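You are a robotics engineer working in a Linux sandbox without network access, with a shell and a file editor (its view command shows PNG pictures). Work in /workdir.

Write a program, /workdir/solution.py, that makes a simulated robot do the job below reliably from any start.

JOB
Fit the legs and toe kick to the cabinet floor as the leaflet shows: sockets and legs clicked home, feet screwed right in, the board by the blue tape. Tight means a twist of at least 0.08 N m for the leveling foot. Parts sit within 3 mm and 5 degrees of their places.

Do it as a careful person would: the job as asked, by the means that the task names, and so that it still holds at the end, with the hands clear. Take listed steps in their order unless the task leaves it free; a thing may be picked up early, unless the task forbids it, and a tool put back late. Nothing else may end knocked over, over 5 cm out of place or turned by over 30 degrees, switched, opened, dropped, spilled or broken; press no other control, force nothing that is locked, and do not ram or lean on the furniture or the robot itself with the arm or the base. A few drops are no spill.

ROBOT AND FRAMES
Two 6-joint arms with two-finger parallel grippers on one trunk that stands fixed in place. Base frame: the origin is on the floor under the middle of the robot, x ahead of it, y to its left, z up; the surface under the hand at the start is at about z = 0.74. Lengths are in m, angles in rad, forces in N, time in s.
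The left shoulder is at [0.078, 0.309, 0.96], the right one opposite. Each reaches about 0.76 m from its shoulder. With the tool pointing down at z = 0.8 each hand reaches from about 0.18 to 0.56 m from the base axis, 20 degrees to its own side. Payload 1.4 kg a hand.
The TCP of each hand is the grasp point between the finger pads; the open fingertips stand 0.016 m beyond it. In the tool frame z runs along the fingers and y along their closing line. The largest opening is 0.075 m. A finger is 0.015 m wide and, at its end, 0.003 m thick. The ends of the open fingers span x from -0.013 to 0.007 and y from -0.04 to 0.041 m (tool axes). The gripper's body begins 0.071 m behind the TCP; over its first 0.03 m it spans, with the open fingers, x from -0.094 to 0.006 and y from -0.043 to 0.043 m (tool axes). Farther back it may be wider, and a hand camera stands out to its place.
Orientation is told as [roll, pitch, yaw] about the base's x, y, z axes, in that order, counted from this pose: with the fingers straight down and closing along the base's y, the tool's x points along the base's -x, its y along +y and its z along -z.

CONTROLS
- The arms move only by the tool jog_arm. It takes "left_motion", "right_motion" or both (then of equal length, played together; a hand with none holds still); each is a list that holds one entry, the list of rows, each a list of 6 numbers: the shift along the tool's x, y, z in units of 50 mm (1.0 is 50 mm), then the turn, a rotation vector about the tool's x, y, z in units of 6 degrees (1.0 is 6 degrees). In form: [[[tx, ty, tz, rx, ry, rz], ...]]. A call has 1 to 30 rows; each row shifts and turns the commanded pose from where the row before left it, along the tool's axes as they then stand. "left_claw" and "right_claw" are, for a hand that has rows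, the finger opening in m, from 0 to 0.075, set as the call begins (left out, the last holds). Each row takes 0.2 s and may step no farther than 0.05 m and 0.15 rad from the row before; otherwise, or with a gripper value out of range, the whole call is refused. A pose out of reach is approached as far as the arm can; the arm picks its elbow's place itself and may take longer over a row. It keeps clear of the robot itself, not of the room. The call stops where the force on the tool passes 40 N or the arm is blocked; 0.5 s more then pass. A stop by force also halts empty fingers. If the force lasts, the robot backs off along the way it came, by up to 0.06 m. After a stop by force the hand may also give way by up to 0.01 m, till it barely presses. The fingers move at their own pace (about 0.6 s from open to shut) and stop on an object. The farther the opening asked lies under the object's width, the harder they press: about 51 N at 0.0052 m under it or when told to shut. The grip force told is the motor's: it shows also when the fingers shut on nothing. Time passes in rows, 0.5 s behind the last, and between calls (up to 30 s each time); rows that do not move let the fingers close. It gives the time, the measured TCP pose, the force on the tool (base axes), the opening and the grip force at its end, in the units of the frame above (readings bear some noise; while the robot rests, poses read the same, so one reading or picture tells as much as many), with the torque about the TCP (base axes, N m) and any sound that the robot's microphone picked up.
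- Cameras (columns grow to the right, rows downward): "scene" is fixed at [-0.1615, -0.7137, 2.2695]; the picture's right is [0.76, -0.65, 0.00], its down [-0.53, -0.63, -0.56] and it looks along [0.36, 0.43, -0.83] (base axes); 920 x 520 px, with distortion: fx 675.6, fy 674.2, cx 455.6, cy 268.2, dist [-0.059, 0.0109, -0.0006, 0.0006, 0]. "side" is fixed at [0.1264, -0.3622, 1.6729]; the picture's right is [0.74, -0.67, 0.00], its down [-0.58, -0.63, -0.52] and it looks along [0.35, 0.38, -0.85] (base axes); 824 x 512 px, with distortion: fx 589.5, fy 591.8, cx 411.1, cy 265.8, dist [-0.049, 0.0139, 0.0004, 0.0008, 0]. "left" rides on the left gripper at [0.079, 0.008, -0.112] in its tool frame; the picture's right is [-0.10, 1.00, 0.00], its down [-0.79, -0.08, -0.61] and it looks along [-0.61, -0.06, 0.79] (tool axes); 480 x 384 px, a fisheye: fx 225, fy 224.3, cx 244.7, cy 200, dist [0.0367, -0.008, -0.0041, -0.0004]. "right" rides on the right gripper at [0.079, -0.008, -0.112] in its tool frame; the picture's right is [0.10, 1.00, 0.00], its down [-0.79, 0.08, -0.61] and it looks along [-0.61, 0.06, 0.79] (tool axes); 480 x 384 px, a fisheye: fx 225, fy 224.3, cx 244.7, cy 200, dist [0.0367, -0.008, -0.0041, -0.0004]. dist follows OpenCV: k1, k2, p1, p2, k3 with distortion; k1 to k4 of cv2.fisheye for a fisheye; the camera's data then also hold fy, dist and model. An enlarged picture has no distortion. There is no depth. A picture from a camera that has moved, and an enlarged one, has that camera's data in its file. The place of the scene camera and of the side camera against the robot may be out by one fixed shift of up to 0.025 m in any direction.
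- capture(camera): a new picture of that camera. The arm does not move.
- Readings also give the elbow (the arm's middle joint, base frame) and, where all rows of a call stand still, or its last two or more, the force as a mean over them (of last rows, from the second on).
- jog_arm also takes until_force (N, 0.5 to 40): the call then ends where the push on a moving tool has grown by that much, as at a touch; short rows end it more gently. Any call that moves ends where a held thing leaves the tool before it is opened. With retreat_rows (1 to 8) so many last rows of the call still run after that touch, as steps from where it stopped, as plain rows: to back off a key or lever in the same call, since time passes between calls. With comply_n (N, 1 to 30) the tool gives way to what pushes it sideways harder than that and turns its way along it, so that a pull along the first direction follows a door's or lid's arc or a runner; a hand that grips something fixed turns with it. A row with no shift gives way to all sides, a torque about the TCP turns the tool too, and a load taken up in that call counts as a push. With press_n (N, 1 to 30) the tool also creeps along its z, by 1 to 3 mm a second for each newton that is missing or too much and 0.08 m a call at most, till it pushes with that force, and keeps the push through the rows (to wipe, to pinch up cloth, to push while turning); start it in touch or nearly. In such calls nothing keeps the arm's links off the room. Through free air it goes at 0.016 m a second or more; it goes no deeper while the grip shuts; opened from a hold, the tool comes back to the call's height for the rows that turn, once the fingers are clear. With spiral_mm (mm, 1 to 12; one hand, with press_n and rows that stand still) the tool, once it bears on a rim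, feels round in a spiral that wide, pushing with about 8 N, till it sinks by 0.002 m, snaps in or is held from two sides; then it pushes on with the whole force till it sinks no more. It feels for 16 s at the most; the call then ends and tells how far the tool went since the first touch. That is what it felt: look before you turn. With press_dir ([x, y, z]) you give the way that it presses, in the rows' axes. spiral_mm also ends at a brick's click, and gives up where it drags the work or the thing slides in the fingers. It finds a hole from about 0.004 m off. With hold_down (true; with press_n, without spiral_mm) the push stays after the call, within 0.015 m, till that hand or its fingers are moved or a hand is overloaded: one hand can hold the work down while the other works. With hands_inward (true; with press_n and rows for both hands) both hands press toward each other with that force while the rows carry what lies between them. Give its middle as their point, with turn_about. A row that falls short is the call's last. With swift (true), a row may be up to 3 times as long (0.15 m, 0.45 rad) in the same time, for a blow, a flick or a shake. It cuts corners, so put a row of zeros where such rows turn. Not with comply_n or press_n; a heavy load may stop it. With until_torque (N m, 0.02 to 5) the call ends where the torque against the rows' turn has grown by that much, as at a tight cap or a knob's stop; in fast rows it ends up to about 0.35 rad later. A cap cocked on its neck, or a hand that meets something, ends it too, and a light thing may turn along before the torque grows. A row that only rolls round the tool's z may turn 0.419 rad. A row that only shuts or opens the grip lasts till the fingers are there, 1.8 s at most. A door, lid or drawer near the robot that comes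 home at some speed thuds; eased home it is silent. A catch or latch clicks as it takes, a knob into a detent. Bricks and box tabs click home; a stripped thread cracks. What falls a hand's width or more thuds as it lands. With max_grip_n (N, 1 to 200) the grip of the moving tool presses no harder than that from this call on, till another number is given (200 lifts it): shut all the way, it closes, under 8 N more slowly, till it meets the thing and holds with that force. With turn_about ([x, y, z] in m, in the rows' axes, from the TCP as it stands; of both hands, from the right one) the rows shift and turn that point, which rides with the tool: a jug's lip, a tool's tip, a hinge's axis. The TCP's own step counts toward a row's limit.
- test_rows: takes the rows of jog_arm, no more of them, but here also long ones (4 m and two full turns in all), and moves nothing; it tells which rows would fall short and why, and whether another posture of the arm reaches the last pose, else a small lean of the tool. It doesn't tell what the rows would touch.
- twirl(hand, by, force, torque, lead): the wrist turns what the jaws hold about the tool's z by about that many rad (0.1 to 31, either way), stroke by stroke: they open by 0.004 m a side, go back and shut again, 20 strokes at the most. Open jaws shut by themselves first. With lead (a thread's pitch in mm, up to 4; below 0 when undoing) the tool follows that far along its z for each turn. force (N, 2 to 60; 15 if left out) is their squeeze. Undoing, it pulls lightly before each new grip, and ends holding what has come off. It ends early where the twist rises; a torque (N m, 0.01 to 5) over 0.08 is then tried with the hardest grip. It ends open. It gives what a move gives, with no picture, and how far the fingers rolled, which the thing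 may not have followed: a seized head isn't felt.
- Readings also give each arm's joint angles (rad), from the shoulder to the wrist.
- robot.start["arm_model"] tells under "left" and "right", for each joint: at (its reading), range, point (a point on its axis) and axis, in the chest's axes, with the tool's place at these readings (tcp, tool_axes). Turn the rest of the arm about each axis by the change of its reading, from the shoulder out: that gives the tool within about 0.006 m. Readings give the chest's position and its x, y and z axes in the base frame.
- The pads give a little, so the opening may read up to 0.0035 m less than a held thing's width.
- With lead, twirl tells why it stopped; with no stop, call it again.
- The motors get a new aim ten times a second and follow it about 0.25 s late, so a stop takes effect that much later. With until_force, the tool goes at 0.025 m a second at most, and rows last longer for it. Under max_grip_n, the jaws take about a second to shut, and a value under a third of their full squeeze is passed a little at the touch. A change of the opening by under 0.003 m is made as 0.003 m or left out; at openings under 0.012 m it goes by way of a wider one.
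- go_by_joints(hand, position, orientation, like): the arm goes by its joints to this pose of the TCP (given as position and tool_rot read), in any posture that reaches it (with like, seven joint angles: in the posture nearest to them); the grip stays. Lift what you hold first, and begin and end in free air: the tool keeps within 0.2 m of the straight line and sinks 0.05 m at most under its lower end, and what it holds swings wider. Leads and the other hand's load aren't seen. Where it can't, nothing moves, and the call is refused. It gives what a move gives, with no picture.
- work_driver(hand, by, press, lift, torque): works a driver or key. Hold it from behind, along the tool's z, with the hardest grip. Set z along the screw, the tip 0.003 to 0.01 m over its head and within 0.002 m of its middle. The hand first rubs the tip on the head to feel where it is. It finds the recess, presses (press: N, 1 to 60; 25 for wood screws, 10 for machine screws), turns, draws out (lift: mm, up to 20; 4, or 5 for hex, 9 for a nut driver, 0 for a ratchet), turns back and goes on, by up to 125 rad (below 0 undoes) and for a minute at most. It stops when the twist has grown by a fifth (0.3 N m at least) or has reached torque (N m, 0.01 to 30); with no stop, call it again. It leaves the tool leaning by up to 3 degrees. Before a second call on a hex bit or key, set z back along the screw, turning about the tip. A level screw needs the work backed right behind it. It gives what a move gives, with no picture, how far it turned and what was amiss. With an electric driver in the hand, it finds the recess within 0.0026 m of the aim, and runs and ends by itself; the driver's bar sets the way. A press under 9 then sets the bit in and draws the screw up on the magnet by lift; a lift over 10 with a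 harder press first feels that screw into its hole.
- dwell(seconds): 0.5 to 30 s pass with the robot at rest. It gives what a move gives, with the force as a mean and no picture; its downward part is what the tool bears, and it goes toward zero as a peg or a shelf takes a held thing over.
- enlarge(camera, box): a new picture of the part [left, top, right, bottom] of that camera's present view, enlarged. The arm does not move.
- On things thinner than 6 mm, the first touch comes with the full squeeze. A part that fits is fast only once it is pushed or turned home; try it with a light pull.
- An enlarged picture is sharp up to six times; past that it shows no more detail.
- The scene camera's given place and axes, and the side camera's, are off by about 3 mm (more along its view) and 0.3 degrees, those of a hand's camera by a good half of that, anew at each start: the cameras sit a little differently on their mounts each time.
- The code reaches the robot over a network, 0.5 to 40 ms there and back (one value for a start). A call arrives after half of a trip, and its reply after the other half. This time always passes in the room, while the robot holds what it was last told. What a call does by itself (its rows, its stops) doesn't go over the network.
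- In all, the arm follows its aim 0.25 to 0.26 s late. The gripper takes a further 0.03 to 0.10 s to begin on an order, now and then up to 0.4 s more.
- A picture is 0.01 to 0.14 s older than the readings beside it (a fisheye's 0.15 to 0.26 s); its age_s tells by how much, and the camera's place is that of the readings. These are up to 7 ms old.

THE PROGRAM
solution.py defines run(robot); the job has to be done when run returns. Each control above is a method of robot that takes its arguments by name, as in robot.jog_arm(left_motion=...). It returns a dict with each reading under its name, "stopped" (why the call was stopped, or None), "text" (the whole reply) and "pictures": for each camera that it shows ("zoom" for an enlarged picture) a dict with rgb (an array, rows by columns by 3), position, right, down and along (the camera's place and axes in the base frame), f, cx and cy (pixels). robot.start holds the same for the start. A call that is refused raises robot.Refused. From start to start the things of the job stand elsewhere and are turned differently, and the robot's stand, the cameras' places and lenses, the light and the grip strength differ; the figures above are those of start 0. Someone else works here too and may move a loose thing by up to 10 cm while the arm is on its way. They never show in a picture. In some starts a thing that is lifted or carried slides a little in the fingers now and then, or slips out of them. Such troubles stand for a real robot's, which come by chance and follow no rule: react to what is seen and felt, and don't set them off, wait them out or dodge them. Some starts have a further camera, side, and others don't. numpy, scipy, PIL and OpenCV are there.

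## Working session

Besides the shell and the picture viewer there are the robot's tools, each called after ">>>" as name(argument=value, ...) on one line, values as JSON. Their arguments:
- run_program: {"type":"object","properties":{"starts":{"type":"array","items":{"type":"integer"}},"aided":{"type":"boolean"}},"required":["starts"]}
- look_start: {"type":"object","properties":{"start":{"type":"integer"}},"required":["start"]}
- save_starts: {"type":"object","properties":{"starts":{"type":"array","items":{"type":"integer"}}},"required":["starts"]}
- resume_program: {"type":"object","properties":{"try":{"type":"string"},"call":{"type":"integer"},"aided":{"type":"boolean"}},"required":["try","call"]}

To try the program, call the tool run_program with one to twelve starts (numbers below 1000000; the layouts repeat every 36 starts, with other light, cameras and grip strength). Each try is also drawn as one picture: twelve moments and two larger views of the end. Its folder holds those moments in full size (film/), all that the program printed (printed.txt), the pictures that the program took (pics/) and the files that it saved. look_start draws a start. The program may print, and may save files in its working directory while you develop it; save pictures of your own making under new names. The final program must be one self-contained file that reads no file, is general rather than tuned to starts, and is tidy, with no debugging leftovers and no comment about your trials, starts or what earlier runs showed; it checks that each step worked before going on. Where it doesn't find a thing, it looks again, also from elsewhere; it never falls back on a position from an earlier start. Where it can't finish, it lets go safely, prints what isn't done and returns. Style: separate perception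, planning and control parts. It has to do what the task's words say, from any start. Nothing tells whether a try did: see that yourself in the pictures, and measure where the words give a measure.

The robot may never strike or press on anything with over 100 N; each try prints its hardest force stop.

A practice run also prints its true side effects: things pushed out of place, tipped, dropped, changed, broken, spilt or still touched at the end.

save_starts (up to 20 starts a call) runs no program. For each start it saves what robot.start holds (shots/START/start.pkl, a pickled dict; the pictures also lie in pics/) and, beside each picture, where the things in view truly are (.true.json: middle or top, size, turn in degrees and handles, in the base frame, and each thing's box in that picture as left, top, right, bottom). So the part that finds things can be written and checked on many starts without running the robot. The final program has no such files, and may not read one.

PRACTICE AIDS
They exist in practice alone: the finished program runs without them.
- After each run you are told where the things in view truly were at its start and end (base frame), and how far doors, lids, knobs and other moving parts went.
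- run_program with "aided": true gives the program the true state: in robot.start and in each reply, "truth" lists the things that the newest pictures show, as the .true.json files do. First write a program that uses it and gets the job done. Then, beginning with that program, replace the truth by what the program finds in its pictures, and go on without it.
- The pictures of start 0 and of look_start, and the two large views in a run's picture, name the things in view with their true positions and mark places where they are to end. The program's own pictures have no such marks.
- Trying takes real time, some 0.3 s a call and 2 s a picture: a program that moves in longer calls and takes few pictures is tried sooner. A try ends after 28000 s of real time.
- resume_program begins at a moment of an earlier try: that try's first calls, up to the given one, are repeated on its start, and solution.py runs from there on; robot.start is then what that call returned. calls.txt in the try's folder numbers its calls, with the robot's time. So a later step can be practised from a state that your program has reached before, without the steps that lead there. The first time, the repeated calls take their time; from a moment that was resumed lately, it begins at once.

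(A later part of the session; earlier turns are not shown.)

```bash
cd /workdir; cat src/d_act.py
```

```text
# ======================================================================================
# Control
# ======================================================================================

JOINT_STIFFNESS = 400.0  # N m per radian


class Arm:
    """Moves one arm and reads its senses. aim is the pose that its motors were last told."""

    def __init__(self, robot, side):
        self.robot, self.side, self.linkage = robot, side, Linkage(side)
        self.load, self.clicks = None, 0
        self.note(robot.start)
        self.aim, self.lag, self.idle_force = self.read_pose, np.zeros(6), self.force
        picture = robot.capture(camera=side)["pictures"][side]
        self.mount = inverse(self.read_pose) @ picture_pose(picture)
        self.lens = View(picture, self.linkage, self.mount, self.width)

    def call(self, control, **arguments):
        try:
            return getattr(self.robot, control)(**arguments)
        except self.robot.Refused as refusal:
            raise Setback(f"the robot refused a call ({refusal})") from refusal

    def note(self, reply):
        def reading(name):
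            return reply.get(f"{self.side}_{name}")

        self.read_pose = shift(*reading("position"))
        self.read_pose[:3, :3] = Rotation.from_euler("xyz", reading("tool_rot")).as_matrix() @ FINGERS_DOWN[:3, :3]
        self.force = np.array(reading("mean force") or reading("force"))
        self.width, self.joints = reading("width"), self.linkage.backward(self.read_pose)
        self.clicks += str(reply.get("heard")).count("snap") - str(reply.get("heard")).count("pop")

    @property
    def pose(self):
        return self.linkage.true_pose(self.joints)

    def play(self, poses, claw=None, rest=2, **options):
        """Send the motors' aim through these poses, a row each. Returns why it stopped early, if it did."""
        corners = [self.aim, *poses]
        poses = [pose for start, end in zip(corners, corners[1:]) for pose in between(start, end, 45 * MM, 0.145)] or [self.aim]
        poses += poses[-1:] * rest
        if claw is not None:
            options[f"{self.side}_claw"] = float(np.clip(claw, 0, WIDEST))
        for first in range(0, len(poses), 30):
            chunk = np.array(poses[first:first + 30])
            steps = inverse(np.concatenate([self.aim[None], chunk[:-1]])) @ chunk
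            rows = np.c_[place_of(steps) / (50 * MM), rotation_vector(steps) / (6 * DEG)].round(6)
            reply = self.call("jog_arm", **{f"{self.side}_motion": [rows.tolist()]}, **options)
            self.note(reply)
            self.aim = self.read_pose if reply["stopped"] else chunk[-1]
            if reply["stopped"]:
                return reply["stopped"]
        return None

    def glide(self, aim, step=12 * MM, **options):
        """Take the motors' aim straight to a new one."""
        return self.play(between(self.aim, aim, step, 5 * step), **options)

    def reading_at(self, pose):
        return self.linkage.forward(self.linkage.read_joints(pose))

    def steer(self, pose, step=12 * MM, dip=0.0, **options):
        """Move by as much as the tool is off the pose, whatever lies between the motors' aim and their reading.

        With a dip the tool comes down from at least that far above, so that the joints' friction has the same sense each time.
        """
        aim = moved(self.aim, twist_between(self.read_pose, self.reading_at(pose)))
        if not dip:
            return self.glide(aim, step, **options)
        above = shift(0, 0, max(dip, self.aim[2, 3] - aim[2, 3] - 3 * MM)) @ aim
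        return self.play(between(self.aim, above, step, 5 * step) + between(above, aim, step, 5 * step), **options)

    def tare(self):
        """Take note of the force and of the motors' lag while the tool touches nothing."""
        self.lag, self.idle_force = twist_between(self.read_pose, self.aim), self.force

    def press(self, force, point, down=-UP):
        """Raise the push on a point that the hand bears on, step by step, to that force or until something clicks."""
        clicks = self.clicks
        for _ in range(14):
            felt = self.force - self.idle_force
            lacking, sideways = force + felt @ down, felt - (felt @ down) * down
            if lacking < 1.5 or self.clicks > clicks:
                return
            push = min(lacking + 1, 9.0) * down + 0.6 * np.clip(np.linalg.norm(sideways) - 4, 0, 8) * unit(sideways)
            jacobian = self.linkage.jacobian(self.joints)
            give = jacobian @ jacobian.T @ np.r_[push, np.cross(point - place_of(self.pose), push)] / JOINT_STIFFNESS
            if self.glide(moved(self.aim, give), step=2.5 * MM):
                return

    def relax(self):
        """Take the push off whatever the hand bears on."""
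        for _ in range(2):
            self.glide(moved(self.read_pose, self.lag), step=4 * MM, rest=0)

    def feel_for_hole(self, down):
        """Search in a spiral for the hole on whose rim the held part bears."""
        self.play([], press_n=12, spiral_mm=5, press_dir=(self.pose[:3, :3].T @ down).tolist())
        self.aim = self.read_pose

    def grip(self, force=200):
        self.play([], claw=0.0, rest=4, max_grip_n=force)

    def grip_anew(self):
        """Let a part that is stuck on its way in settle, and grip it again."""
        self.relax()
        self.play([], claw=self.width + 6 * MM, rest=4)
        self.tare()
        self.grip()

    def holds(self, width):
        return -4.5 * MM < self.width - width < 3 * MM

    def body(self):
        """The arm as things that may stand in the other camera's way."""
        links = link_balls(self.linkage, self.joints)[0]
        return [Thing(HAND, self.pose)] + [Thing(LINK, shift(*centre)) for centre in links]

    def travel(self, way, gaps, claw=None):
        """Follow a row of joint angles, slowly where the gaps are small."""
        if np.linalg.norm(place_of(self.aim) - place_of(self.read_pose)) > 6 * MM:
            self.aim = self.read_pose
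        poses = self.linkage.forward(way)
        twists = twist_between(poses[:-1], poses[1:])
        lengths = np.maximum(np.linalg.norm(twists[:, :3], axis=1), 0.25 * np.linalg.norm(twists[:, 3:], axis=1))
        rows = np.r_[0, np.cumsum(lengths / np.clip(0.8 * np.minimum(gaps[:-1], gaps[1:]), 8 * MM, 30 * MM))]
        marks = np.linspace(0, rows[-1], 2 + int(rows[-1]))[1:]
        poses = self.linkage.forward(np.stack([np.interp(marks, rows, angles) for angles in way.T], -1))
        stopped = self.play(poses, claw)
        if stopped or np.linalg.norm(place_of(poses[-1]) - place_of(self.read_pose)) > 15 * MM:
            raise Setback(f"the {self.side} arm did not get through ({stopped})")

    def view(self, point=None, radius=0.0):
        """The whole picture of the hand's camera, or an enlarged one round a point."""
        if point is None:
            return View(self.call("capture", camera=self.side)["pictures"][self.side], self.linkage, self.mount, self.width)
        local = apply(inverse(self.linkage.camera_pose(self.joints, self.mount)), point)
        half = np.clip(radius * self.lens.focal[0] / np.linalg.norm(local), 30, 150)
        middle = np.clip(self.lens.pixels_of(local), half, self.lens.size - half)
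        box = [int(round(side)) for side in (*(middle - half), *(middle + half))]
        return View(self.call("enlarge", camera=self.side, box=box)["pictures"]["zoom"], self.linkage, self.mount, self.width)
```

```bash
cd /workdir; cat src/f_fit.py src/g_job.py
```

```text
DIP = 7 * MM  # fine moves end with this much of a descent
FREE_RUN = 2 * np.pi * THREAD_LENGTH / THREAD_PITCH - 40 * DEG  # a foot is turned this far before it is tightened
SURELY_TIGHT = FREE_RUN + 180 * DEG


class Fitter:
    """The hands' skills. Each checks its result and raises Setback if that is amiss."""

    def __init__(self, world, planner, scout):
        self.world, self.planner, self.scout = world, planner, scout

    # ---------------------------------------------------------------- taking and leaving

    def over(self, arm, tool, thing):
        """The tool's pose, raised until the fingertips clear the top of the thing."""
        top = apply(thing.pose, thing.shape.corners)[:, 2].max()
        return self.planner.above(arm, tool, max(HOVER, top + 28 * MM - tool[2, 3]))

    def close_in(self, arm, thing, grasp, opening, measure):
        """Bring the open fingers round a thing, measuring it anew on the way."""
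        planned = thing.middle
        self.scout.go(arm, arm.linkage.read_joints(self.over(arm, thing.pose @ grasp, thing)), opening)
        for count in range(6):
            measure()
            goal = thing.pose @ grasp
            if np.linalg.norm(thing.middle - planned) > 25 * MM or arm.linkage.slack(arm.linkage.read_joints(goal)) < -0.05:
                raise Setback(f"the {thing.shape.name} is not where the hand can take it")
            if np.linalg.norm(place_of(goal) - place_of(arm.pose)) < (1.5 + 0.3 * count) * MM:
                break
            if arm.steer(goal, 6 * MM, DIP, until_force=10) and arm.pose[2, 3] - goal[2, 3] > 4 * MM:
                raise Setback(f"something is in the fingers' way to the {thing.shape.name}")
        arm.tare()

    def take(self, move):
        arm, thing = move.arm, move.thing
        opening = self.planner.roomy_costs(arm, (thing.pose @ move.grasp)[None], move.width, HOVER, [thing])[1][0]
        self.close_in(arm, thing, move.grasp, opening, lambda: self.scout.sight(arm, thing))
        arm.grip()
        self.world.loose.remove(thing)
        arm.load = Load(thing, inverse(arm.pose) @ thing.pose, move.width)
        arm.load.seat[1, 3] -= apply(arm.load.seat, thing.shape.middle)[1]
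        if not arm.holds(move.width) or arm.steer(self.planner.above(arm, arm.pose, HOVER), 8 * MM, until_force=14):
            self.world.lose(thing)
            self.let_go(arm, opening)
            raise Setback(f"the {thing.shape.name} did not come up with the hand")
        self.check_hold(arm)
        if not self.scout.sight_load(arm, fresh=True):
            raise Setback(f"the {thing.shape.name} in the hand can't be made out")
        aside = np.clip(apply(arm.load.seat, thing.shape.middle)[1], -2 * MM, 2 * MM)
        arm.linkage.errors[12] -= aside / 2
        arm.load.seat[1, 3] -= aside / 2

    @staticmethod
    def check_hold(arm):
        if not arm.holds(arm.load.width):
            raise Setback(f"the {arm.load.thing.shape.name} slipped out of the hand")

    def let_go(self, arm, opening):
        """Open the fingers and lift them clear of what they held."""
        thing = arm.load.thing
        arm.relax()
        thing.pose, arm.load = arm.pose @ arm.load.seat, None
        arm.play([], claw=opening, rest=4)
        arm.steer(self.over(arm, arm.pose, thing), step=8 * MM)

    def carry(self, arm, goal, rise):
        """Bring the load over its goal; returns the goal as spun for the arm, and the opening to let go with."""
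        goal, opening = self.planner.spin_for(arm, goal, rise)
        self.scout.go(arm, arm.linkage.read_joints(shift(0, 0, rise) @ goal @ inverse(arm.load.seat)))
        self.check_hold(arm)
        return goal, opening

    def set_down(self, arm, goal):
        """Stand or lay the load on the panel."""
        thing = arm.load.thing
        goal, opening = self.carry(arm, goal, 22 * MM)
        seen_level = inverse(self.world.panel.pose)
        goal = self.scout.sight_panel(arm, arm.view()).pose @ seen_level @ goal
        self.scout.sight_load(arm)
        goal = spun_like(goal, thing.pose) if thing.shape.round else goal
        for height in (9 * MM, 5 * MM):
            arm.steer(shift(0, 0, height) @ goal @ inverse(arm.load.seat), 6 * MM, DIP)
        arm.tare()
        arm.steer(shift(0, 0, -2.5 * MM) @ goal @ inverse(arm.load.seat), step=1.5 * MM, until_force=3.5)
        self.let_go(arm, opening)
        self.world.loose.append(thing)
        self.scout.sight(arm, thing)

    def back_off(self, arm):
        """Lift a hand out from among the parts."""
        if self.planner.clearance(arm, arm.joints[None], arm.width, load=arm.load)[0] < 15 * MM:
            arm.aim = arm.read_pose
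            if not arm.load and 5 * MM < arm.width < 60 * MM:
                arm.play([], claw=arm.width + 12 * MM, rest=4)
            arm.steer(self.planner.above(arm, arm.pose, 45 * MM), step=6 * MM, until_force=20)

    def put_aside(self, arm):
        """Set the load down wherever the hand can."""
        self.set_down(arm, self.planner.resting_place(arm))

    def rake(self, thing, arm, tool, draw):
        """Hook a part that is too far to grasp with the shut fingertips, and draw it nearer."""
        hook = inverse(thing.pose) @ tool
        self.scout.go(arm, arm.linkage.read_joints(self.planner.above(arm, tool, 25 * MM)), 0.0)
        for height in (14 * MM, 9 * MM):
            self.scout.sight(arm, thing)
            arm.steer(self.planner.above(arm, thing.pose @ hook, height), step=6 * MM, until_force=8)
        arm.tare()
        arm.steer(shift(0, 0, -4 * MM) @ thing.pose @ hook, step=1.5 * MM, until_force=3)
        arm.steer(shift(*draw) @ arm.pose, step=5 * MM, until_force=15)
        arm.steer(self.planner.above(arm, arm.pose, 40 * MM), step=6 * MM)
        thing.pose = shift(*draw) @ thing.pose
        self.world.lose(thing)

    # ---------------------------------------------------------------- putting parts in

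    def line_up(self, arm, gauge):
        """Steer the load to just over the mouth of its place, as the gauge shows it; returns its home."""
        load, shape = arm.load, arm.load.thing.shape
        for count in range(10):
            self.check_hold(arm)
            home = gauge()
            home = spun_like(home, load.thing.pose) if shape.round else home
            misses = apply(inverse(home) @ load.thing.pose, TIPS.get(shape, np.zeros((1, 3))))
            gap, aside = misses[:, 2].min() - DEPTH[shape], np.linalg.norm(misses[:, :2], axis=1).max()
            askew = np.linalg.norm(rotation_vector(load.thing.pose @ inverse(home)))
            if count and gap < 8 * MM and aside < (0.45 + 0.15 * count) * MM and askew < (1.2 + 0.2 * count) * DEG:
                break
            if askew > 5 * DEG and np.isinf(self.planner.pose_costs(arm, (home @ inverse(load.seat))[None], load.width, 0, reserve=0)[0]):
                raise Setback(f"the {shape.name} has shifted in the hand")
            wanted = home @ shift(0, 0, DEPTH[shape] + (4.5 if count else 6.5) * MM)
            if askew < 0.7 * DEG and shape is not BOARD:
                wanted[:3, :3] = load.thing.pose[:3, :3]
            arm.steer(wanted @ inverse(load.seat), 4 * MM, DIP, until_force=9)
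        return home

    def slide_in(self, arm, gauge, height, rest=0.0):
        """Slide the load into the mouth of its place and on toward its rest height; returns the way that is down."""
        load, depth = arm.load, DEPTH[arm.load.thing.shape]
        for attempt in range(3):
            home = self.line_up(arm, gauge)
            down = -home[:3, 2]
            arm.tare()
            way = (place_of(home) - place_of(load.thing.pose)) @ down - rest + 2 * MM
            arm.glide(shift(*way * down) @ arm.aim, 2.5 * MM, until_force=7)
            for feel in (True, False):
                self.check_hold(arm)
                if height() < depth - 5 * MM:
                    return down
                if feel:
                    arm.feel_for_hole(down)
            self.lift_off(arm, height)
        raise Setback(f"the {load.thing.shape.name} would not go into its place")

    def lift_off(self, arm, height):
        """Draw the load up until it is seen to be clear of its place."""
        arm.relax()
        for _ in range(4):
            lacking = DEPTH[arm.load.thing.shape] + 10 * MM - height()
            if lacking < 4 * MM:
                return
            arm.steer(self.planner.above(arm, arm.pose, lacking), 3 * MM, until_force=14)

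    def show_leg(self, arm, home, rise):
        """Measure a held leg over the bare panel, for its end is lost against a dark socket."""
        inward = 70 * MM * unit((place_of(self.world.panel.pose) - place_of(home)) * [1, 1, 0])
        goal = self.planner.spin_for(arm, home, rise)[0]
        joints = arm.linkage.read_joints(shift(*inward + rise * UP) @ goal @ inverse(arm.load.seat))
        if arm.linkage.slack(joints) > SLACK / 2:
            self.scout.go(arm, joints)
            self.check_hold(arm)
            self.scout.sight_load(arm)

    def insert(self, arm, hole, lean):
        """Slide the load into its place and press it home; what takes it may lean by so many degrees."""
        thing, shape = arm.load.thing, arm.load.thing.shape
        rest, clicking, clicks = THREAD_LENGTH if shape is FOOT else 0.0, shape in (SOCKET, LEG), arm.clicks
        if shape is LEG:
            self.show_leg(arm, self.world.home(shape, hole), DEPTH[shape] + 18 * MM)
        _, opening = self.carry(arm, self.world.home(shape, hole), DEPTH[shape] + 18 * MM)
        down = self.slide_in(arm, lambda: self.scout.gauge(arm, hole, lean), lambda: self.scout.height_of_load(arm, hole), rest)
        for attempt in range(4):
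            if arm.clicks <= clicks:
                if attempt:
                    arm.grip_anew()
                arm.press(27 + 4 * attempt if clicking else 7, apply(arm.pose, place_of(arm.load.seat)), down)
            if not clicking and self.scout.height_of_load(arm, hole) < rest + 3 * MM:
                break
        self.let_go(arm, opening)
        thing.pose = self.world.home(shape, hole) @ shift(0, 0, rest)
        self.world.fitted[shape, hole] = thing
        if clicking and arm.clicks > clicks:
            return
        height = self.scout.height_of_fitted(arm, shape, hole, rise=5)
        if clicking or height is None or height > rest + 3.5 * MM:
            self.world.lose(self.world.fitted.pop((shape, hole)))
            raise Setback(f"the {shape.name} did not go right home")

    # ---------------------------------------------------------------- the board

    def take_board(self, move, pinch):
        """Pinch the board lightly, lift it out of its stand and only then grip it hard."""
        arm, board = move.arm, move.thing
        self.close_in(arm, board, pinch, 60 * MM, lambda: self.scout.sight(arm, board))
        arm.grip(8)
        self.world.loose.remove(board)
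        arm.load = Load(board, inverse(move.grasp), move.width)
        arm.steer(self.planner.above(arm, arm.pose, HOVER), step=3 * MM)
        arm.grip()
        self.check_hold(arm)
        self.scout.sight_load(arm, fresh=True)

    def insert_board(self, arm, lean):
        """Slide the board down into both channels; lean is its pose against its home on the way in."""
        board = arm.load.thing
        self.carry(arm, self.world.home(BOARD, None) @ lean, DEPTH[BOARD] + 14 * MM)
        watcher = self.scout.post_watcher(arm, self.scout.on_panel(0, 0.11, 0.04), 0.5, 55 * DEG)

        def gauge():
            return self.scout.gauge_board(arm, watcher) @ lean

        def height():
            return apply(inverse(gauge()) @ board.pose, TIPS[BOARD])[:, 2].max()

        down = self.slide_in(arm, gauge, height)
        for force in (7, 12, 18):
            arm.press(force, place_of(board.pose), down)
            if height() < 2 * MM:
                break
        self.let_go(arm, 30 * MM)
        self.world.fitted[BOARD, None] = board

    # ---------------------------------------------------------------- screwing

    def foot_height(self, arm, hole):
        height = self.scout.height_of_fitted(arm, FOOT, hole)
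        if height is None:
            raise Setback("the foot to be screwed in can't be made out")
        return height

    def centre(self, arm, hole, grasp):
        """Centre the open fingers on a fitted foot; returns the foot's height over its home."""
        foot = self.world.fitted[FOOT, hole]
        for count in range(4):
            height = self.foot_height(arm, hole)
            goal = foot.pose @ grasp
            if np.linalg.norm(place_of(goal) - place_of(arm.pose)) < (1.2 + 0.3 * count) * MM:
                break
            arm.steer(goal, 5 * MM, DIP)
        return height

    def stroke(self, arm, hole, steps, tighten=False):
        """Grip a foot, turn it clockwise by each of the steps, let go and turn the hand back.

        The hand follows the thread down; to tighten, it presses on the foot instead.
        """
        foot, start = self.world.fitted[FOOT, hole], arm.aim
        axis, middle, lead = foot.pose[:3, 2], foot.middle, 0.0 if tighten else THREAD_PITCH / (2 * np.pi)
        arm.tare()
        arm.grip(28 if tighten else 16)
        if not arm.holds(FOOT_WIDTH):
            raise Setback("the fingers missed the foot")
        if tighten:
            arm.press(12, middle, -axis)
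        pose, turned = arm.pose, 0.0

        def swing(first, last, offset):
            angles = np.linspace(first, last, 2 + int(abs(last - first) / (8 * DEG)))[1:]
            tools = np.array([moved(pose, -angle * np.r_[lead * axis, axis], middle) for angle in angles])
            return list(arm.linkage.forward(arm.linkage.read_joints(tools) + offset))

        offset = arm.linkage.backward(arm.aim) - arm.joints
        for step in steps:
            if arm.play(swing(turned, turned + step, offset), rest=0):
                raise Setback("the hand was stopped while it turned a foot")
            turned += step
            self.world.turned[hole] += step
        if tighten:
            arm.relax()
        arm.play([], claw=opening_for(FOOT_WIDTH), rest=3)
        arm.play(swing(turned, 0, arm.linkage.backward(start) - arm.linkage.read_joints(pose)))

    def screw(self, hole):
        """Screw a foot in until it sinks no more and turns its leg along, against the friction of the pressed socket."""
        foot, turned = self.world.fitted[FOOT, hole], self.world.turned
        foot.pose = self.world.home(FOOT, hole) @ shift(0, 0, THREAD_LENGTH / 2)
        arm, grasp, sweep = self.planner.stroke(foot)
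        self.close_in(arm, foot, grasp, opening_for(FOOT_WIDTH), lambda: self.foot_height(arm, hole))
        while turned[hole] < FREE_RUN - 1 * DEG:
            self.centre(arm, hole, grasp)
            self.stroke(arm, hole, [min(sweep, FREE_RUN - turned[hole])])
        if hole in CLIP_HOLES:
            self.tighten_with_clip(arm, hole, grasp, sweep)
        else:
            while turned[hole] < SURELY_TIGHT - 1 * DEG:
                self.centre(arm, hole, grasp)
                self.stroke(arm, hole, [sweep], tighten=True)
        height = self.foot_height(arm, hole)
        arm.steer(self.over(arm, arm.pose, foot), 8 * MM)
        if height > 2.8 * MM:
            turned[hole] = FREE_RUN - 2 * np.pi * (height - 1.5 * MM) / THREAD_PITCH
            raise Setback("the foot is not right in")

    def tighten_with_clip(self, arm, hole, grasp, sweep):
        """Turn a foot on in small steps until its leg's clip is seen to follow.

        If that leaves the clip past its home, it is taken on round, for turning back would loosen the foot.
        """
        watcher = self.scout.post_watcher(arm, apply(self.world.home(CLIP, hole), CLIP_CHANNEL.middle), 0.38, 50 * DEG)
        yaws, tight = [], False

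        def next_step():
            nonlocal tight
            yaw = self.scout.clip_turn(watcher, hole)
            if yaw is None:
                return 40 * DEG
            yaws.append(yaw)
            followed = wrap(np.median(yaws[:5]) - np.array(yaws[-2:]))
            tight |= followed[0] > 1.2 * DEG and followed[-1] > 3 * DEG or self.world.turned[hole] > SURELY_TIGHT
            if not tight:
                return (2 if followed[-1] > 1.2 * DEG else 3.5 if len(yaws) < 30 else 15) * DEG
            left = yaw % (2 * np.pi)
            return 0.0 if abs(yaw) < 4.5 * DEG else max(left - 14 * DEG, 0.7 * left)

        def steps():
            room = sweep
            while room > 1 * DEG and (step := next_step()):
                yield min(room, step)
                room -= step

        for _ in range(int(6 * np.pi / sweep) + 3):
            if not next_step():
                return
            self.centre(arm, hole, grasp)
            self.stroke(arm, hole, steps(), tighten=True)
        raise Setback("the clip does not come round to its place")


# ======================================================================================
# The job
# ======================================================================================


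class Job:
    TRIES = 6

    def __init__(self, robot):
        self.robot, self.world = robot, World()
        self.arms = [Arm(robot, side) for side in ("left", "right")]
        self.planner = Planner(self.world, self.arms)
        self.scout = Scout(self.world, self.arms, self.planner)
        self.fitter = Fitter(self.world, self.planner, self.scout)

    def far_first(self, holes):
        return sorted(holes, key=lambda hole: -min(np.linalg.norm(place_of(self.world.home(SOCKET, hole)) - arm.linkage.base)
                                                   for arm in self.arms))

    def bring(self, shape, hole, attempt):
        """Make one move toward having a part of that shape in its place."""
        if self.world.last_seen is not None or not self.world.at_hand(shape):
            self.scout.look_into(shape, hole)
            self.scout.find_missing()
        things = self.world.at_hand(shape)
        for thing in things:
            self.scout.learn_ends(thing)
        things = [thing for thing in things if thing.ends_known]
        if not things:
            raise Setback(f"no {shape.name} is at hand")
        self.world.move_panel(level(self.world.panel.pose, PANEL_Z))
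        move = self.planner.next_move(things, self.world.home(shape, hole), 1.0 * attempt)
        if move is None:
            self.fitter.rake(*self.planner.rake(things))
        else:
            self.fitter.take(move)
            if move.final:
                self.fitter.insert(move.arm, hole, 1.2 if attempt or shape is FOOT else 0.5)
            else:
                self.fitter.set_down(move.arm, move.goal)

    def fit(self, shape, hole, attempt):
        for _ in range(8):
            if (shape, hole) not in self.world.fitted:
                self.bring(shape, hole, attempt)
        if (shape, hole) not in self.world.fitted:
            raise Setback(f"no {shape.name} could be brought to its place")
        if shape is FOOT and hole not in self.world.tight:
            self.fitter.screw(hole)
            self.world.tight.add(hole)

    def fit_board(self, attempt):
        board = next((thing for thing in self.world.loose if thing.shape is BOARD), None) or self.scout.find_board()
        self.world.move_panel(level(self.world.panel.pose, PANEL_Z))
        home = self.world.home(BOARD, None)
        move, pinch = self.planner.board_move(board, home)
        self.fitter.take_board(move, pinch)
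        self.fitter.insert_board(move.arm, inverse(home) @ move.goal)

    def recover(self):
        """Free the hands after a setback, and find again what has gone astray."""
        for arm in self.arms:
            if arm.load and not arm.holds(arm.load.width):
                self.world.last_seen, arm.load = place_of(arm.pose), None
            self.fitter.back_off(arm)
        if self.world.panel:
            self.scout.check_panel()
        for arm in self.arms:
            if arm.load:
                self.fitter.put_aside(arm)

    def persist(self, step, *args):
        """Try a step until it works; returns whether it did."""
        for attempt in range(self.TRIES):
            try:
                if attempt:
                    self.recover()
                step(*args, attempt)
                return True
            except Setback as setback:
                print(f"Setback: {setback}.")
        return False

    def prepare(self, attempt):
        self.scout.learn_arms()
        self.scout.survey()

    def work(self):
        for shape in (SOCKET, CLIP, LEG, FOOT):
            for hole in self.far_first(PLACES[shape]):
                if not self.persist(self.fit, shape, hole):
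                    return
        self.persist(self.fit_board)
```

```bash
cd /workdir; cat src/e_job.py
```

```text
class Scout:
    """Moves the arms through free air and keeps the world model true with their cameras."""

    # Spots to look at, in the panel's frame, and the kinds of part that are laid out there.
    PART_SPOTS = [((-0.33, -0.04), (SOCKET, LEG)), ((-0.33, 0.18), (SOCKET, LEG)), ((0.35, -0.04), (FOOT, CLIP)), ((0.35, 0.18), (FOOT, CLIP))]
    # Looks that show an arm's errors: place along the panel, distance, and bearing, slant and roll in degrees.
    TRIAL_LOOKS = [(0.05, 0.42, 0, 30, 0), (0.1, 0.33, 35, 25, -35), (0.1, 0.33, -35, 25, 35), (0.12, 0.3, 0, 55, 0),
                   (0.1, 0.3, 20, 10, 70), (0.1, 0.3, -20, 10, -70), (0.14, 0.26, 0, 15, 0), (0.24, 0.3, 0, 35, 0)]

    def __init__(self, world, arms, planner):
        self.world, self.arms, self.planner = world, arms, planner

    def park(self, arm):
        if np.abs(arm.joints - PARKED).max() > 0.1:
            arm.travel(*self.planner.route(arm, PARKED, arm.width))

    def go(self, arm, joints, claw=None, alone=True):
        """Bring an arm to these joint angles; the other one first gets out of the way."""
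        if self.world.panel:
            self.world.move_panel(level(self.world.panel.pose, PANEL_Z))
        for other in self.arms:
            if alone and other is not arm and not other.load:
                self.park(other)
        arm.travel(*self.planner.route(arm, joints, max(arm.width, claw or 0)), claw)

    def look_at(self, point, distance, arms=None, alone=True, **wishes):
        """Bring the best placed free hand's camera to bear on a point; returns the arm and its view, or None twice."""
        choices = [(*self.planner.viewpoint(arm, point, distance, alone=alone, **wishes), arm) for arm in arms or self.arms if not arm.load]
        _, joints, arm = min(choices, key=lambda choice: choice[0])
        if joints is None:
            return None, None
        self.go(arm, joints, WIDEST, alone)
        return arm, arm.view()

    def post_watcher(self, arm, point, distance, slant):
        """Have the other hand's camera look along the panel at a point where this arm works; returns that other arm."""
        watcher = next(other for other in self.arms if other is not arm)
        outward = point - watcher.linkage.base
        along = self.world.panel.pose[:3, 0] * np.sign(self.world.panel.pose[:3, 0] @ (arm.linkage.base - watcher.linkage.base))
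        hiders = arm.body() + [thing for thing in self.world.things() if thing.shape in (BOARD, LEAFLET, FOOT)]
        bearing = np.clip(wrap(np.arctan2(along[1], along[0]) - np.arctan2(outward[1], outward[0])), -60 * DEG, 60 * DEG)
        if not self.look_at(point, distance, [watcher], False, bearing=bearing, slant=slant, hiders=hiders)[1]:
            raise Setback(f"the {watcher.side} hand finds no place from which to watch")
        return watcher

    def on_panel(self, x, y, z=0.0):
        return apply(self.world.panel.pose, np.array([x, y, z]))

    # ---------------------------------------------------------------- the panel

    def find_panel(self):
        """Look over the table until the panel shows; returns the view and the sighting."""
        for slant, spot, arm in itertools.product((25, 40), [(0.42, 0.15), (0.42, -0.05), (0.42, 0.35)], self.arms):
            view = None if arm.load else self.look_at(np.r_[spot, PANEL_Z], 0.5, [arm], slant=slant * DEG)[1]
            if view:
                sightings = [locate(view, PANEL, guess, camera_doubt(view, place_of(guess), 15, 3) + doubt(8, 1.5))
                             for guess in guess_panel(view)]
                best = max(sightings, key=lambda sighting: sighting.match * sighting.in_view)
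                if best.good(0.6 if self.world.fitted else 0.7, 0.45):
                    return view, best
        raise Setback("the cabinet floor is not to be seen")

    def learn_arms(self):
        """Find the panel, and learn from looks at it where each hand truly is."""
        looks = [self.find_panel()]
        panel = self.world.panel = Thing(PANEL, calibrate(looks[0][1].pose, looks))
        self.guard_leaflet(panel.pose @ shift(0, 0.16, 0))
        for arm in sorted(self.arms, key=lambda arm: arm.linkage is not looks[0][0].linkage):
            side = np.sign(apply(inverse(panel.pose), arm.linkage.base)[0])
            for along, distance, *angles in self.TRIAL_LOOKS:
                wishes = dict(zip(("bearing", "slant", "roll"), np.array(angles) * DEG))
                view = self.look_at(self.on_panel(side * along, 0), distance, [arm], **wishes)[1]
                if view:
                    known = sum(seen.linkage is arm.linkage for seen, _ in looks)
                    unsure = camera_doubt(view, place_of(panel.pose), *((18, 4), (12, 2.5), (7, 1.5))[min(known, 2)])
                    sighting = locate(view, PANEL, panel.pose, unsure)
                    if sighting.good(0.7, 0.3):
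                        looks.append((view, sighting))
                        panel.pose = calibrate(panel.pose, looks)
            if sum(view.linkage is arm.linkage for view, _ in looks) < 3:
                raise Setback(f"the {arm.side} hand has too poor a view of the cabinet floor")

    def check_panel(self):
        """Look whether the panel has been moved, with the hands kept high."""
        with self.world.hands_over(0.12):
            arm, view = self.look_at(place_of(self.world.panel.pose), 0.42)
            if not view or not self.match_panel(arm, view):
                self.world.move_panel(self.find_panel()[1].pose)

    def in_the_way(self, arm, without=()):
        """The things that may hide something from an arm's camera."""
        for other in self.arms:
            if other.load:
                other.load.thing.pose = other.pose @ other.load.seat
        things = self.world.things() + [other.load.thing for other in self.arms if other.load]
        things += [part for other in self.arms if other is not arm for part in other.body()]
        return [thing for thing in things if thing not in without and thing.shape not in (PANEL, RACK, LEAFLET)]

    def match_panel(self, arm, view):
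        """Set the panel, with all that is fitted to it, where this view shows it; returns the sighting, or None."""
        guess, others = self.world.panel.pose, self.in_the_way(arm)
        for slide in (3, 14):
            unsure = camera_doubt(view, place_of(guess), 4, 0.8) + doubt((slide, slide, 0.1), (0.1, 0.1, slide / 4))
            sighting = locate(view, PANEL, guess, unsure, others)
            if sighting.good(0.62, 0.08):
                self.world.move_panel(sighting.pose)
                return sighting
        return None

    def sight_panel(self, arm, view):
        sighting = self.match_panel(arm, view)
        if not sighting:
            raise Setback("the cabinet floor is not where it was")
        return sighting

    # ---------------------------------------------------------------- the board and the leaflet

    def guard_leaflet(self, board_pose):
        """Keep the hands out of all the room behind the board in which the leaflet may stand."""
        self.world.fixtures = [thing for thing in self.world.fixtures if thing.shape is not LEAFLET] + [
            Thing(LEAFLET, level(board_pose, TABLE_Z) @ shift(x, 0.045, 0) @ LEAFLET_LEAN) for x in (-0.1, 0.1)]

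    def find_board(self):
        """Look for the board behind the panel."""
        self.world.loose = [thing for thing in self.world.loose if thing.shape is not BOARD]
        for distance, slant in ((0.42, 35), (0.5, 50), (0.35, 20)):
            arm, view = self.look_at(self.on_panel(0, 0.2), distance, slant=slant * DEG)
            if view:
                frame, others = level(self.world.panel.pose, TABLE_Z), self.in_the_way(arm)
                for x, y in itertools.product((0, -0.08, 0.08), (0.2, 0.16, 0.25, 0.3)):
                    guess = frame @ shift(x, y, 0)
                    unsure = camera_doubt(view, place_of(guess), 3, 0.6) + doubt((25, 18, 0.5), (0.5, 0.2, 5), frame)
                    sighting = locate(view, BOARD, guess, unsure, others)
                    if sighting.good(0.62, 0.35):
                        self.world.loose.append(Thing(BOARD, sighting.pose))
                        return self.world.loose[-1]
        raise Setback("the board is not to be seen")

    def find_leaflet(self, board):
        frame = level(board.pose, TABLE_Z)
        self.guard_leaflet(frame)
        view = self.look_at(apply(frame, np.array([0, 0.14, 0.15])), 0.55, slant=65 * DEG)[1]
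        if view:
            unsure = doubt((18, 15, 2), (1.5, 0.4, 4), frame)
            best = max((locate(view, LEAFLET, frame @ shift(x, 0.06, 0) @ LEAFLET_LEAN, unsure, [board]) for x in np.arange(-0.1, 0.11, 0.04)),
                       key=lambda sighting: sighting.match * sighting.in_view ** 0.3)
            if best.good(0.55, 0.25):
                self.world.fixtures = [thing for thing in self.world.fixtures if thing.shape is not LEAFLET] + [Thing(LEAFLET, best.pose)]

    # ---------------------------------------------------------------- the small parts

    def survey(self):
        """Find everything that is laid out on the table."""
        self.find_leaflet(self.find_board())
        for spot, shapes in self.PART_SPOTS:
            self.look_over(self.on_panel(*spot), shapes)
        rack = find_rack(self.world.panel, self.world.at_hand(SOCKET))
        if rack is not None:
            self.world.fixtures += [Thing(RACK, rack), Thing(RACK, rack @ shift(RACK_SPAN, 0, 0))]
        self.find_missing()
        self.world.ground = TABLE_Z

    def missing(self):
        held = [arm.load.thing.shape for arm in self.arms if arm.load]
        return [shape for shape in (SOCKET, LEG, FOOT, CLIP) if self.world.missing(shape) > held.count(shape)]

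    def find_missing(self, rounds=2):
        """Look for parts that are not accounted for: where one was last seen, then everywhere, and again from other sides."""
        near, self.world.last_seen = self.world.last_seen, None
        spots = [self.on_panel(x, y) for (x, y), _ in self.PART_SPOTS] + [self.on_panel(x, y) for x in (-0.12, 0.12) for y in (-0.04, 0.18)]
        if near is not None:
            spots = [np.r_[near[:2], PANEL_Z]] + sorted(spots, key=lambda spot: np.linalg.norm(spot - near))
        with self.world.hands_over(0.08):
            for attempt, spot in itertools.product(range(rounds), spots):
                if self.missing():
                    self.look_over(spot, self.missing(), bearing=self.planner.random.uniform(-0.8, 0.8) * (attempt > 0),
                                   slant=(22 + 15 * (attempt % 2)) * DEG)

    def look_into(self, shape, hole):
        """See whether a part that was lost over its place stands in it."""
        home, near = self.world.home(shape, hole), self.world.last_seen
        if not self.world.missing(shape) or near is not None and np.linalg.norm((near - place_of(home))[:2]) > 60 * MM:
            return
        arm, view = self.look_at(apply(home, shape.middle), 0.3, slant=45 * DEG)
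        if view:
            self.sight_panel(arm, view)
            guess, others = self.world.home(shape, hole) @ shift(0, 0, 6 * MM), self.in_the_way(arm)
            zoom = arm.view(apply(guess, shape.middle), shape.radius + 30 * MM)
            sighting = locate(zoom, shape, guess, doubt((1.5, 1.5, 5), (3, 3, 12)), others)
            if sighting.good(0.7, 0.25) and has_colour(zoom, shape, sighting.pose, others):
                self.world.loose.append(Thing(shape, sighting.pose))

    def look_over(self, spot, shapes, **wishes):
        """Enlarge each blot of the right colour round a spot, and note the parts that are found."""
        arm, view = self.look_at(spot, 0.36, **wishes)
        for group in ((SOCKET, LEG), (FOOT,), (CLIP,)) if view else ():
            tried = []
            while len(tried) < 12 and set(group) & set(shapes) & set(self.missing()):
                others = self.in_the_way(arm)
                known = others + [thing for thing in self.world.fixtures if thing.shape is LEAFLET]
                seeds = [seed for seed in blobs(view, group[0], spot, 0.25, known)
                         if self.on_table(seed) and all(np.linalg.norm(seed - old) > 18 * MM for old in tried)]
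                if not seeds:
                    break
                tried.append(seeds[0])
                support = self.world.support(seeds[0])
                seed = view.on_plane(view.project(seeds[0]), support + 22 * MM)
                zoom = arm.view(seed, 0.085)
                thing = identify(zoom, group, seed, support, others)
                if thing and thing.shape in self.missing() and all(np.linalg.norm(thing.middle - other.middle) > 25 * MM for other in others):
                    self.world.loose.append(thing)
                    if not thing.ends_known:
                        tell_ends(zoom, thing, others)

    def on_table(self, point):
        x, y, _ = apply(inverse(self.world.panel.pose), point)
        return -0.56 < x < 0.62 and -0.26 < y < 0.44

    def sight(self, arm, thing, millimetres=4.0):
        """Measure a loose thing anew. If it is gone, strike it off and look for it."""
        others = self.in_the_way(arm, [thing])
        view = arm.view() if thing.shape is BOARD else arm.view(thing.middle, thing.shape.radius + 25 * MM)
        unsure = camera_doubt(view, thing.middle, millimetres, 0.6) + doubt((millimetres, millimetres, 0.5), (0.8, 0.8, millimetres))
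        sighting = locate(view, thing.shape, thing.pose, unsure, others)
        if not sighting.good(0.5, 0.1):
            self.world.lose(thing)
            raise Setback(f"a {thing.shape.name} is not where it was")
        thing.pose = sighting.pose
        if not thing.ends_known:
            tell_ends(view, thing, others)

    def learn_ends(self, leg):
        """Look along a leg until it shows which of its ends is open."""
        axis = leg.pose[:3, 2]
        for aside, slant in itertools.product((0, 25, -25), (50, 35, 65)):
            if not leg.ends_known:
                arm = min(self.arms, key=lambda arm: np.linalg.norm(leg.middle - arm.linkage.base))
                bearing = wrap(2 * (np.arctan2(axis[1], axis[0]) - np.arctan2(*(leg.middle - arm.linkage.base)[1::-1]))) / 2
                if self.look_at(leg.middle, 0.26, [arm], bearing=bearing + aside * DEG, slant=slant * DEG)[1]:
                    self.sight(arm, leg)

    # ---------------------------------------------------------------- the work in hand

    def sight_load(self, arm, view=None, fresh=False):
        """Measure how the held part sits between the fingers; returns whether the view shows it.

        Unless it is freshly taken, it keeps its seat as long as no other one fits the picture clearly better.
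        """
        load = arm.load
        others, guess = self.in_the_way(arm, [load.thing]), arm.pose @ load.seat
        view = view or (arm.view() if load.thing.shape is BOARD else arm.view(load.thing.middle, load.thing.shape.radius + 15 * MM))

        def unsure(slide):
            return (doubt((2.5 * slide, min(1.5, 3 * slide), 2.5 * slide), np.array([1, 4, 1]) * slide, arm.pose)
                    + doubt(0.1, (0.1, 0.1, 4 * slide), guess))

        best = refine(view, load.thing.shape, guess, guess, unsure(0.6 if fresh else 0.12), others)
        for slide in (1, 3.5):
            if best.match + best.detail < 1.65 or fresh and slide == 1:
                other = locate(view, load.thing.shape, guess, unsure(slide), others)
                if other.match + other.detail > max(best.match + best.detail + (0.04 if fresh and slide == 1 else 0.25), 1.25):
                    best = other
        if best.good(0.55, 0.08):
            load.seat, load.thing.pose = inverse(arm.pose) @ best.pose, best.pose
        return best.good(0.55, 0.08)

    def sight_fitted(self, arm, view, thing, lean=1.0, rise=0.3, spin=0.1):
        """Measure a fitted part, which may lean about its hole, stand high or be turned by so many degrees and millimetres."""
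        unsure = pivot_doubt((thing.middle - place_of(self.world.panel.pose)) * UP, (1, 1, rise), (lean, lean, spin)) + doubt(0.5, 0.05)
        sighting = locate(view, thing.shape, thing.pose, unsure, self.in_the_way(arm, [thing]))
        if sighting.good(0.5, 0.05):
            thing.pose = sighting.pose
        return sighting.good(0.5, 0.05)

    def gauge(self, arm, hole, lean):
        """Measure the held part and what is to take it, which may lean by so many degrees; returns the part's home."""
        shape = arm.load.thing.shape
        panel = self.sight_panel(arm, arm.view())
        home = self.world.home(shape, hole)
        top, bottom = apply(arm.load.thing.pose, 2 * shape.middle[2] * UP), apply(home, (DEPTH[shape] - 20 * MM) * UP)
        zoom = arm.view((top + bottom) / 2, np.linalg.norm(top - bottom) / 2 + 35 * MM)
        self.sight_load(arm, zoom)
        if shape is SOCKET:
            closer = refine(zoom, PANEL, panel.pose, panel.pose, 4 * panel.covariance, self.in_the_way(arm))
            if closer.good(0.6, 0):
                self.world.move_panel(closer.pose)
            return self.world.home(shape, hole)
        receiver = self.world.fitted[RECEIVER[shape], hole]
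        receiver.pose = self.world.home(receiver.shape, hole)
        self.sight_fitted(arm, zoom, receiver, lean)
        home = home @ turn("z", CLIP_LEAD)
        return spun_like(receiver.pose @ shift(0, 0, HOME_HEIGHT[shape] - HOME_HEIGHT[receiver.shape]), home)

    def height_of_load(self, arm, hole):
        """How far the held part stands over its home, if it has not slid in the fingers."""
        self.sight_panel(arm, arm.view())
        return (inverse(self.world.home(arm.load.thing.shape, hole)) @ arm.pose @ arm.load.seat)[2, 3]

    def height_of_fitted(self, arm, shape, hole, rise=3.0):
        """Measure a part in its place; returns how far it stands over its home, or None if it is not seen there."""
        thing = self.world.fitted[shape, hole]
        self.sight_panel(arm, arm.view())
        before = thing.pose
        if not self.sight_fitted(arm, arm.view(thing.middle, shape.radius + 25 * MM), thing, 1.2, rise, 3.0):
            return None
        if shape.round:
            thing.pose = spun_like(thing.pose, before)
        return apply(inverse(self.world.home(shape, hole)), thing.middle)[2] - shape.middle[2]

    def clip_turn(self, watcher, hole):
        """The clockwise angle that takes a fitted clip to its home; None if its channel is hidden."""
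        self.sight_panel(watcher, watcher.view())
        clip, home = self.world.fitted[CLIP, hole], self.world.home(CLIP, hole)
        zoom = watcher.view(apply(home, CLIP.middle), 75 * MM)
        pose = find_channel(zoom, home, self.in_the_way(watcher, [clip]))
        if pose is None:
            return None
        clip.pose = pose
        self.sight_fitted(watcher, zoom, clip, lean=0.3, spin=4)
        return yaw_of(inverse(home) @ clip.pose)

    def gauge_board(self, arm, watcher):
        """Measure the held board with the other hand's camera and then with the holding hand's own."""
        load = arm.load
        self.sight_panel(arm, arm.view())
        local = inverse(self.world.panel.pose) @ arm.pose @ load.seat
        unsure, seen = doubt((8, 4, 5), (2, 2.5, 1), self.world.panel.pose), False
        for eye in (watcher, arm):
            view = eye.view(self.on_panel(0, 0.06, 0.03), 0.27) if eye is watcher else eye.view()
            self.sight_panel(eye, view)
            load.seat = inverse(arm.pose) @ self.world.panel.pose @ local
            sighting = locate(view, BOARD, self.world.panel.pose @ local, unsure, self.in_the_way(eye, [load.thing]))
            if sighting.good(0.5, 0.05):
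                local, unsure, seen = inverse(self.world.panel.pose) @ sighting.pose, 4 * sighting.covariance + doubt(0.4, 0.1), True
        load.thing.pose = self.world.panel.pose @ local
        load.seat = inverse(arm.pose) @ load.thing.pose
        if not seen:
            raise Setback("the board in the hand can't be made out")
        return self.world.home(BOARD, None)
```

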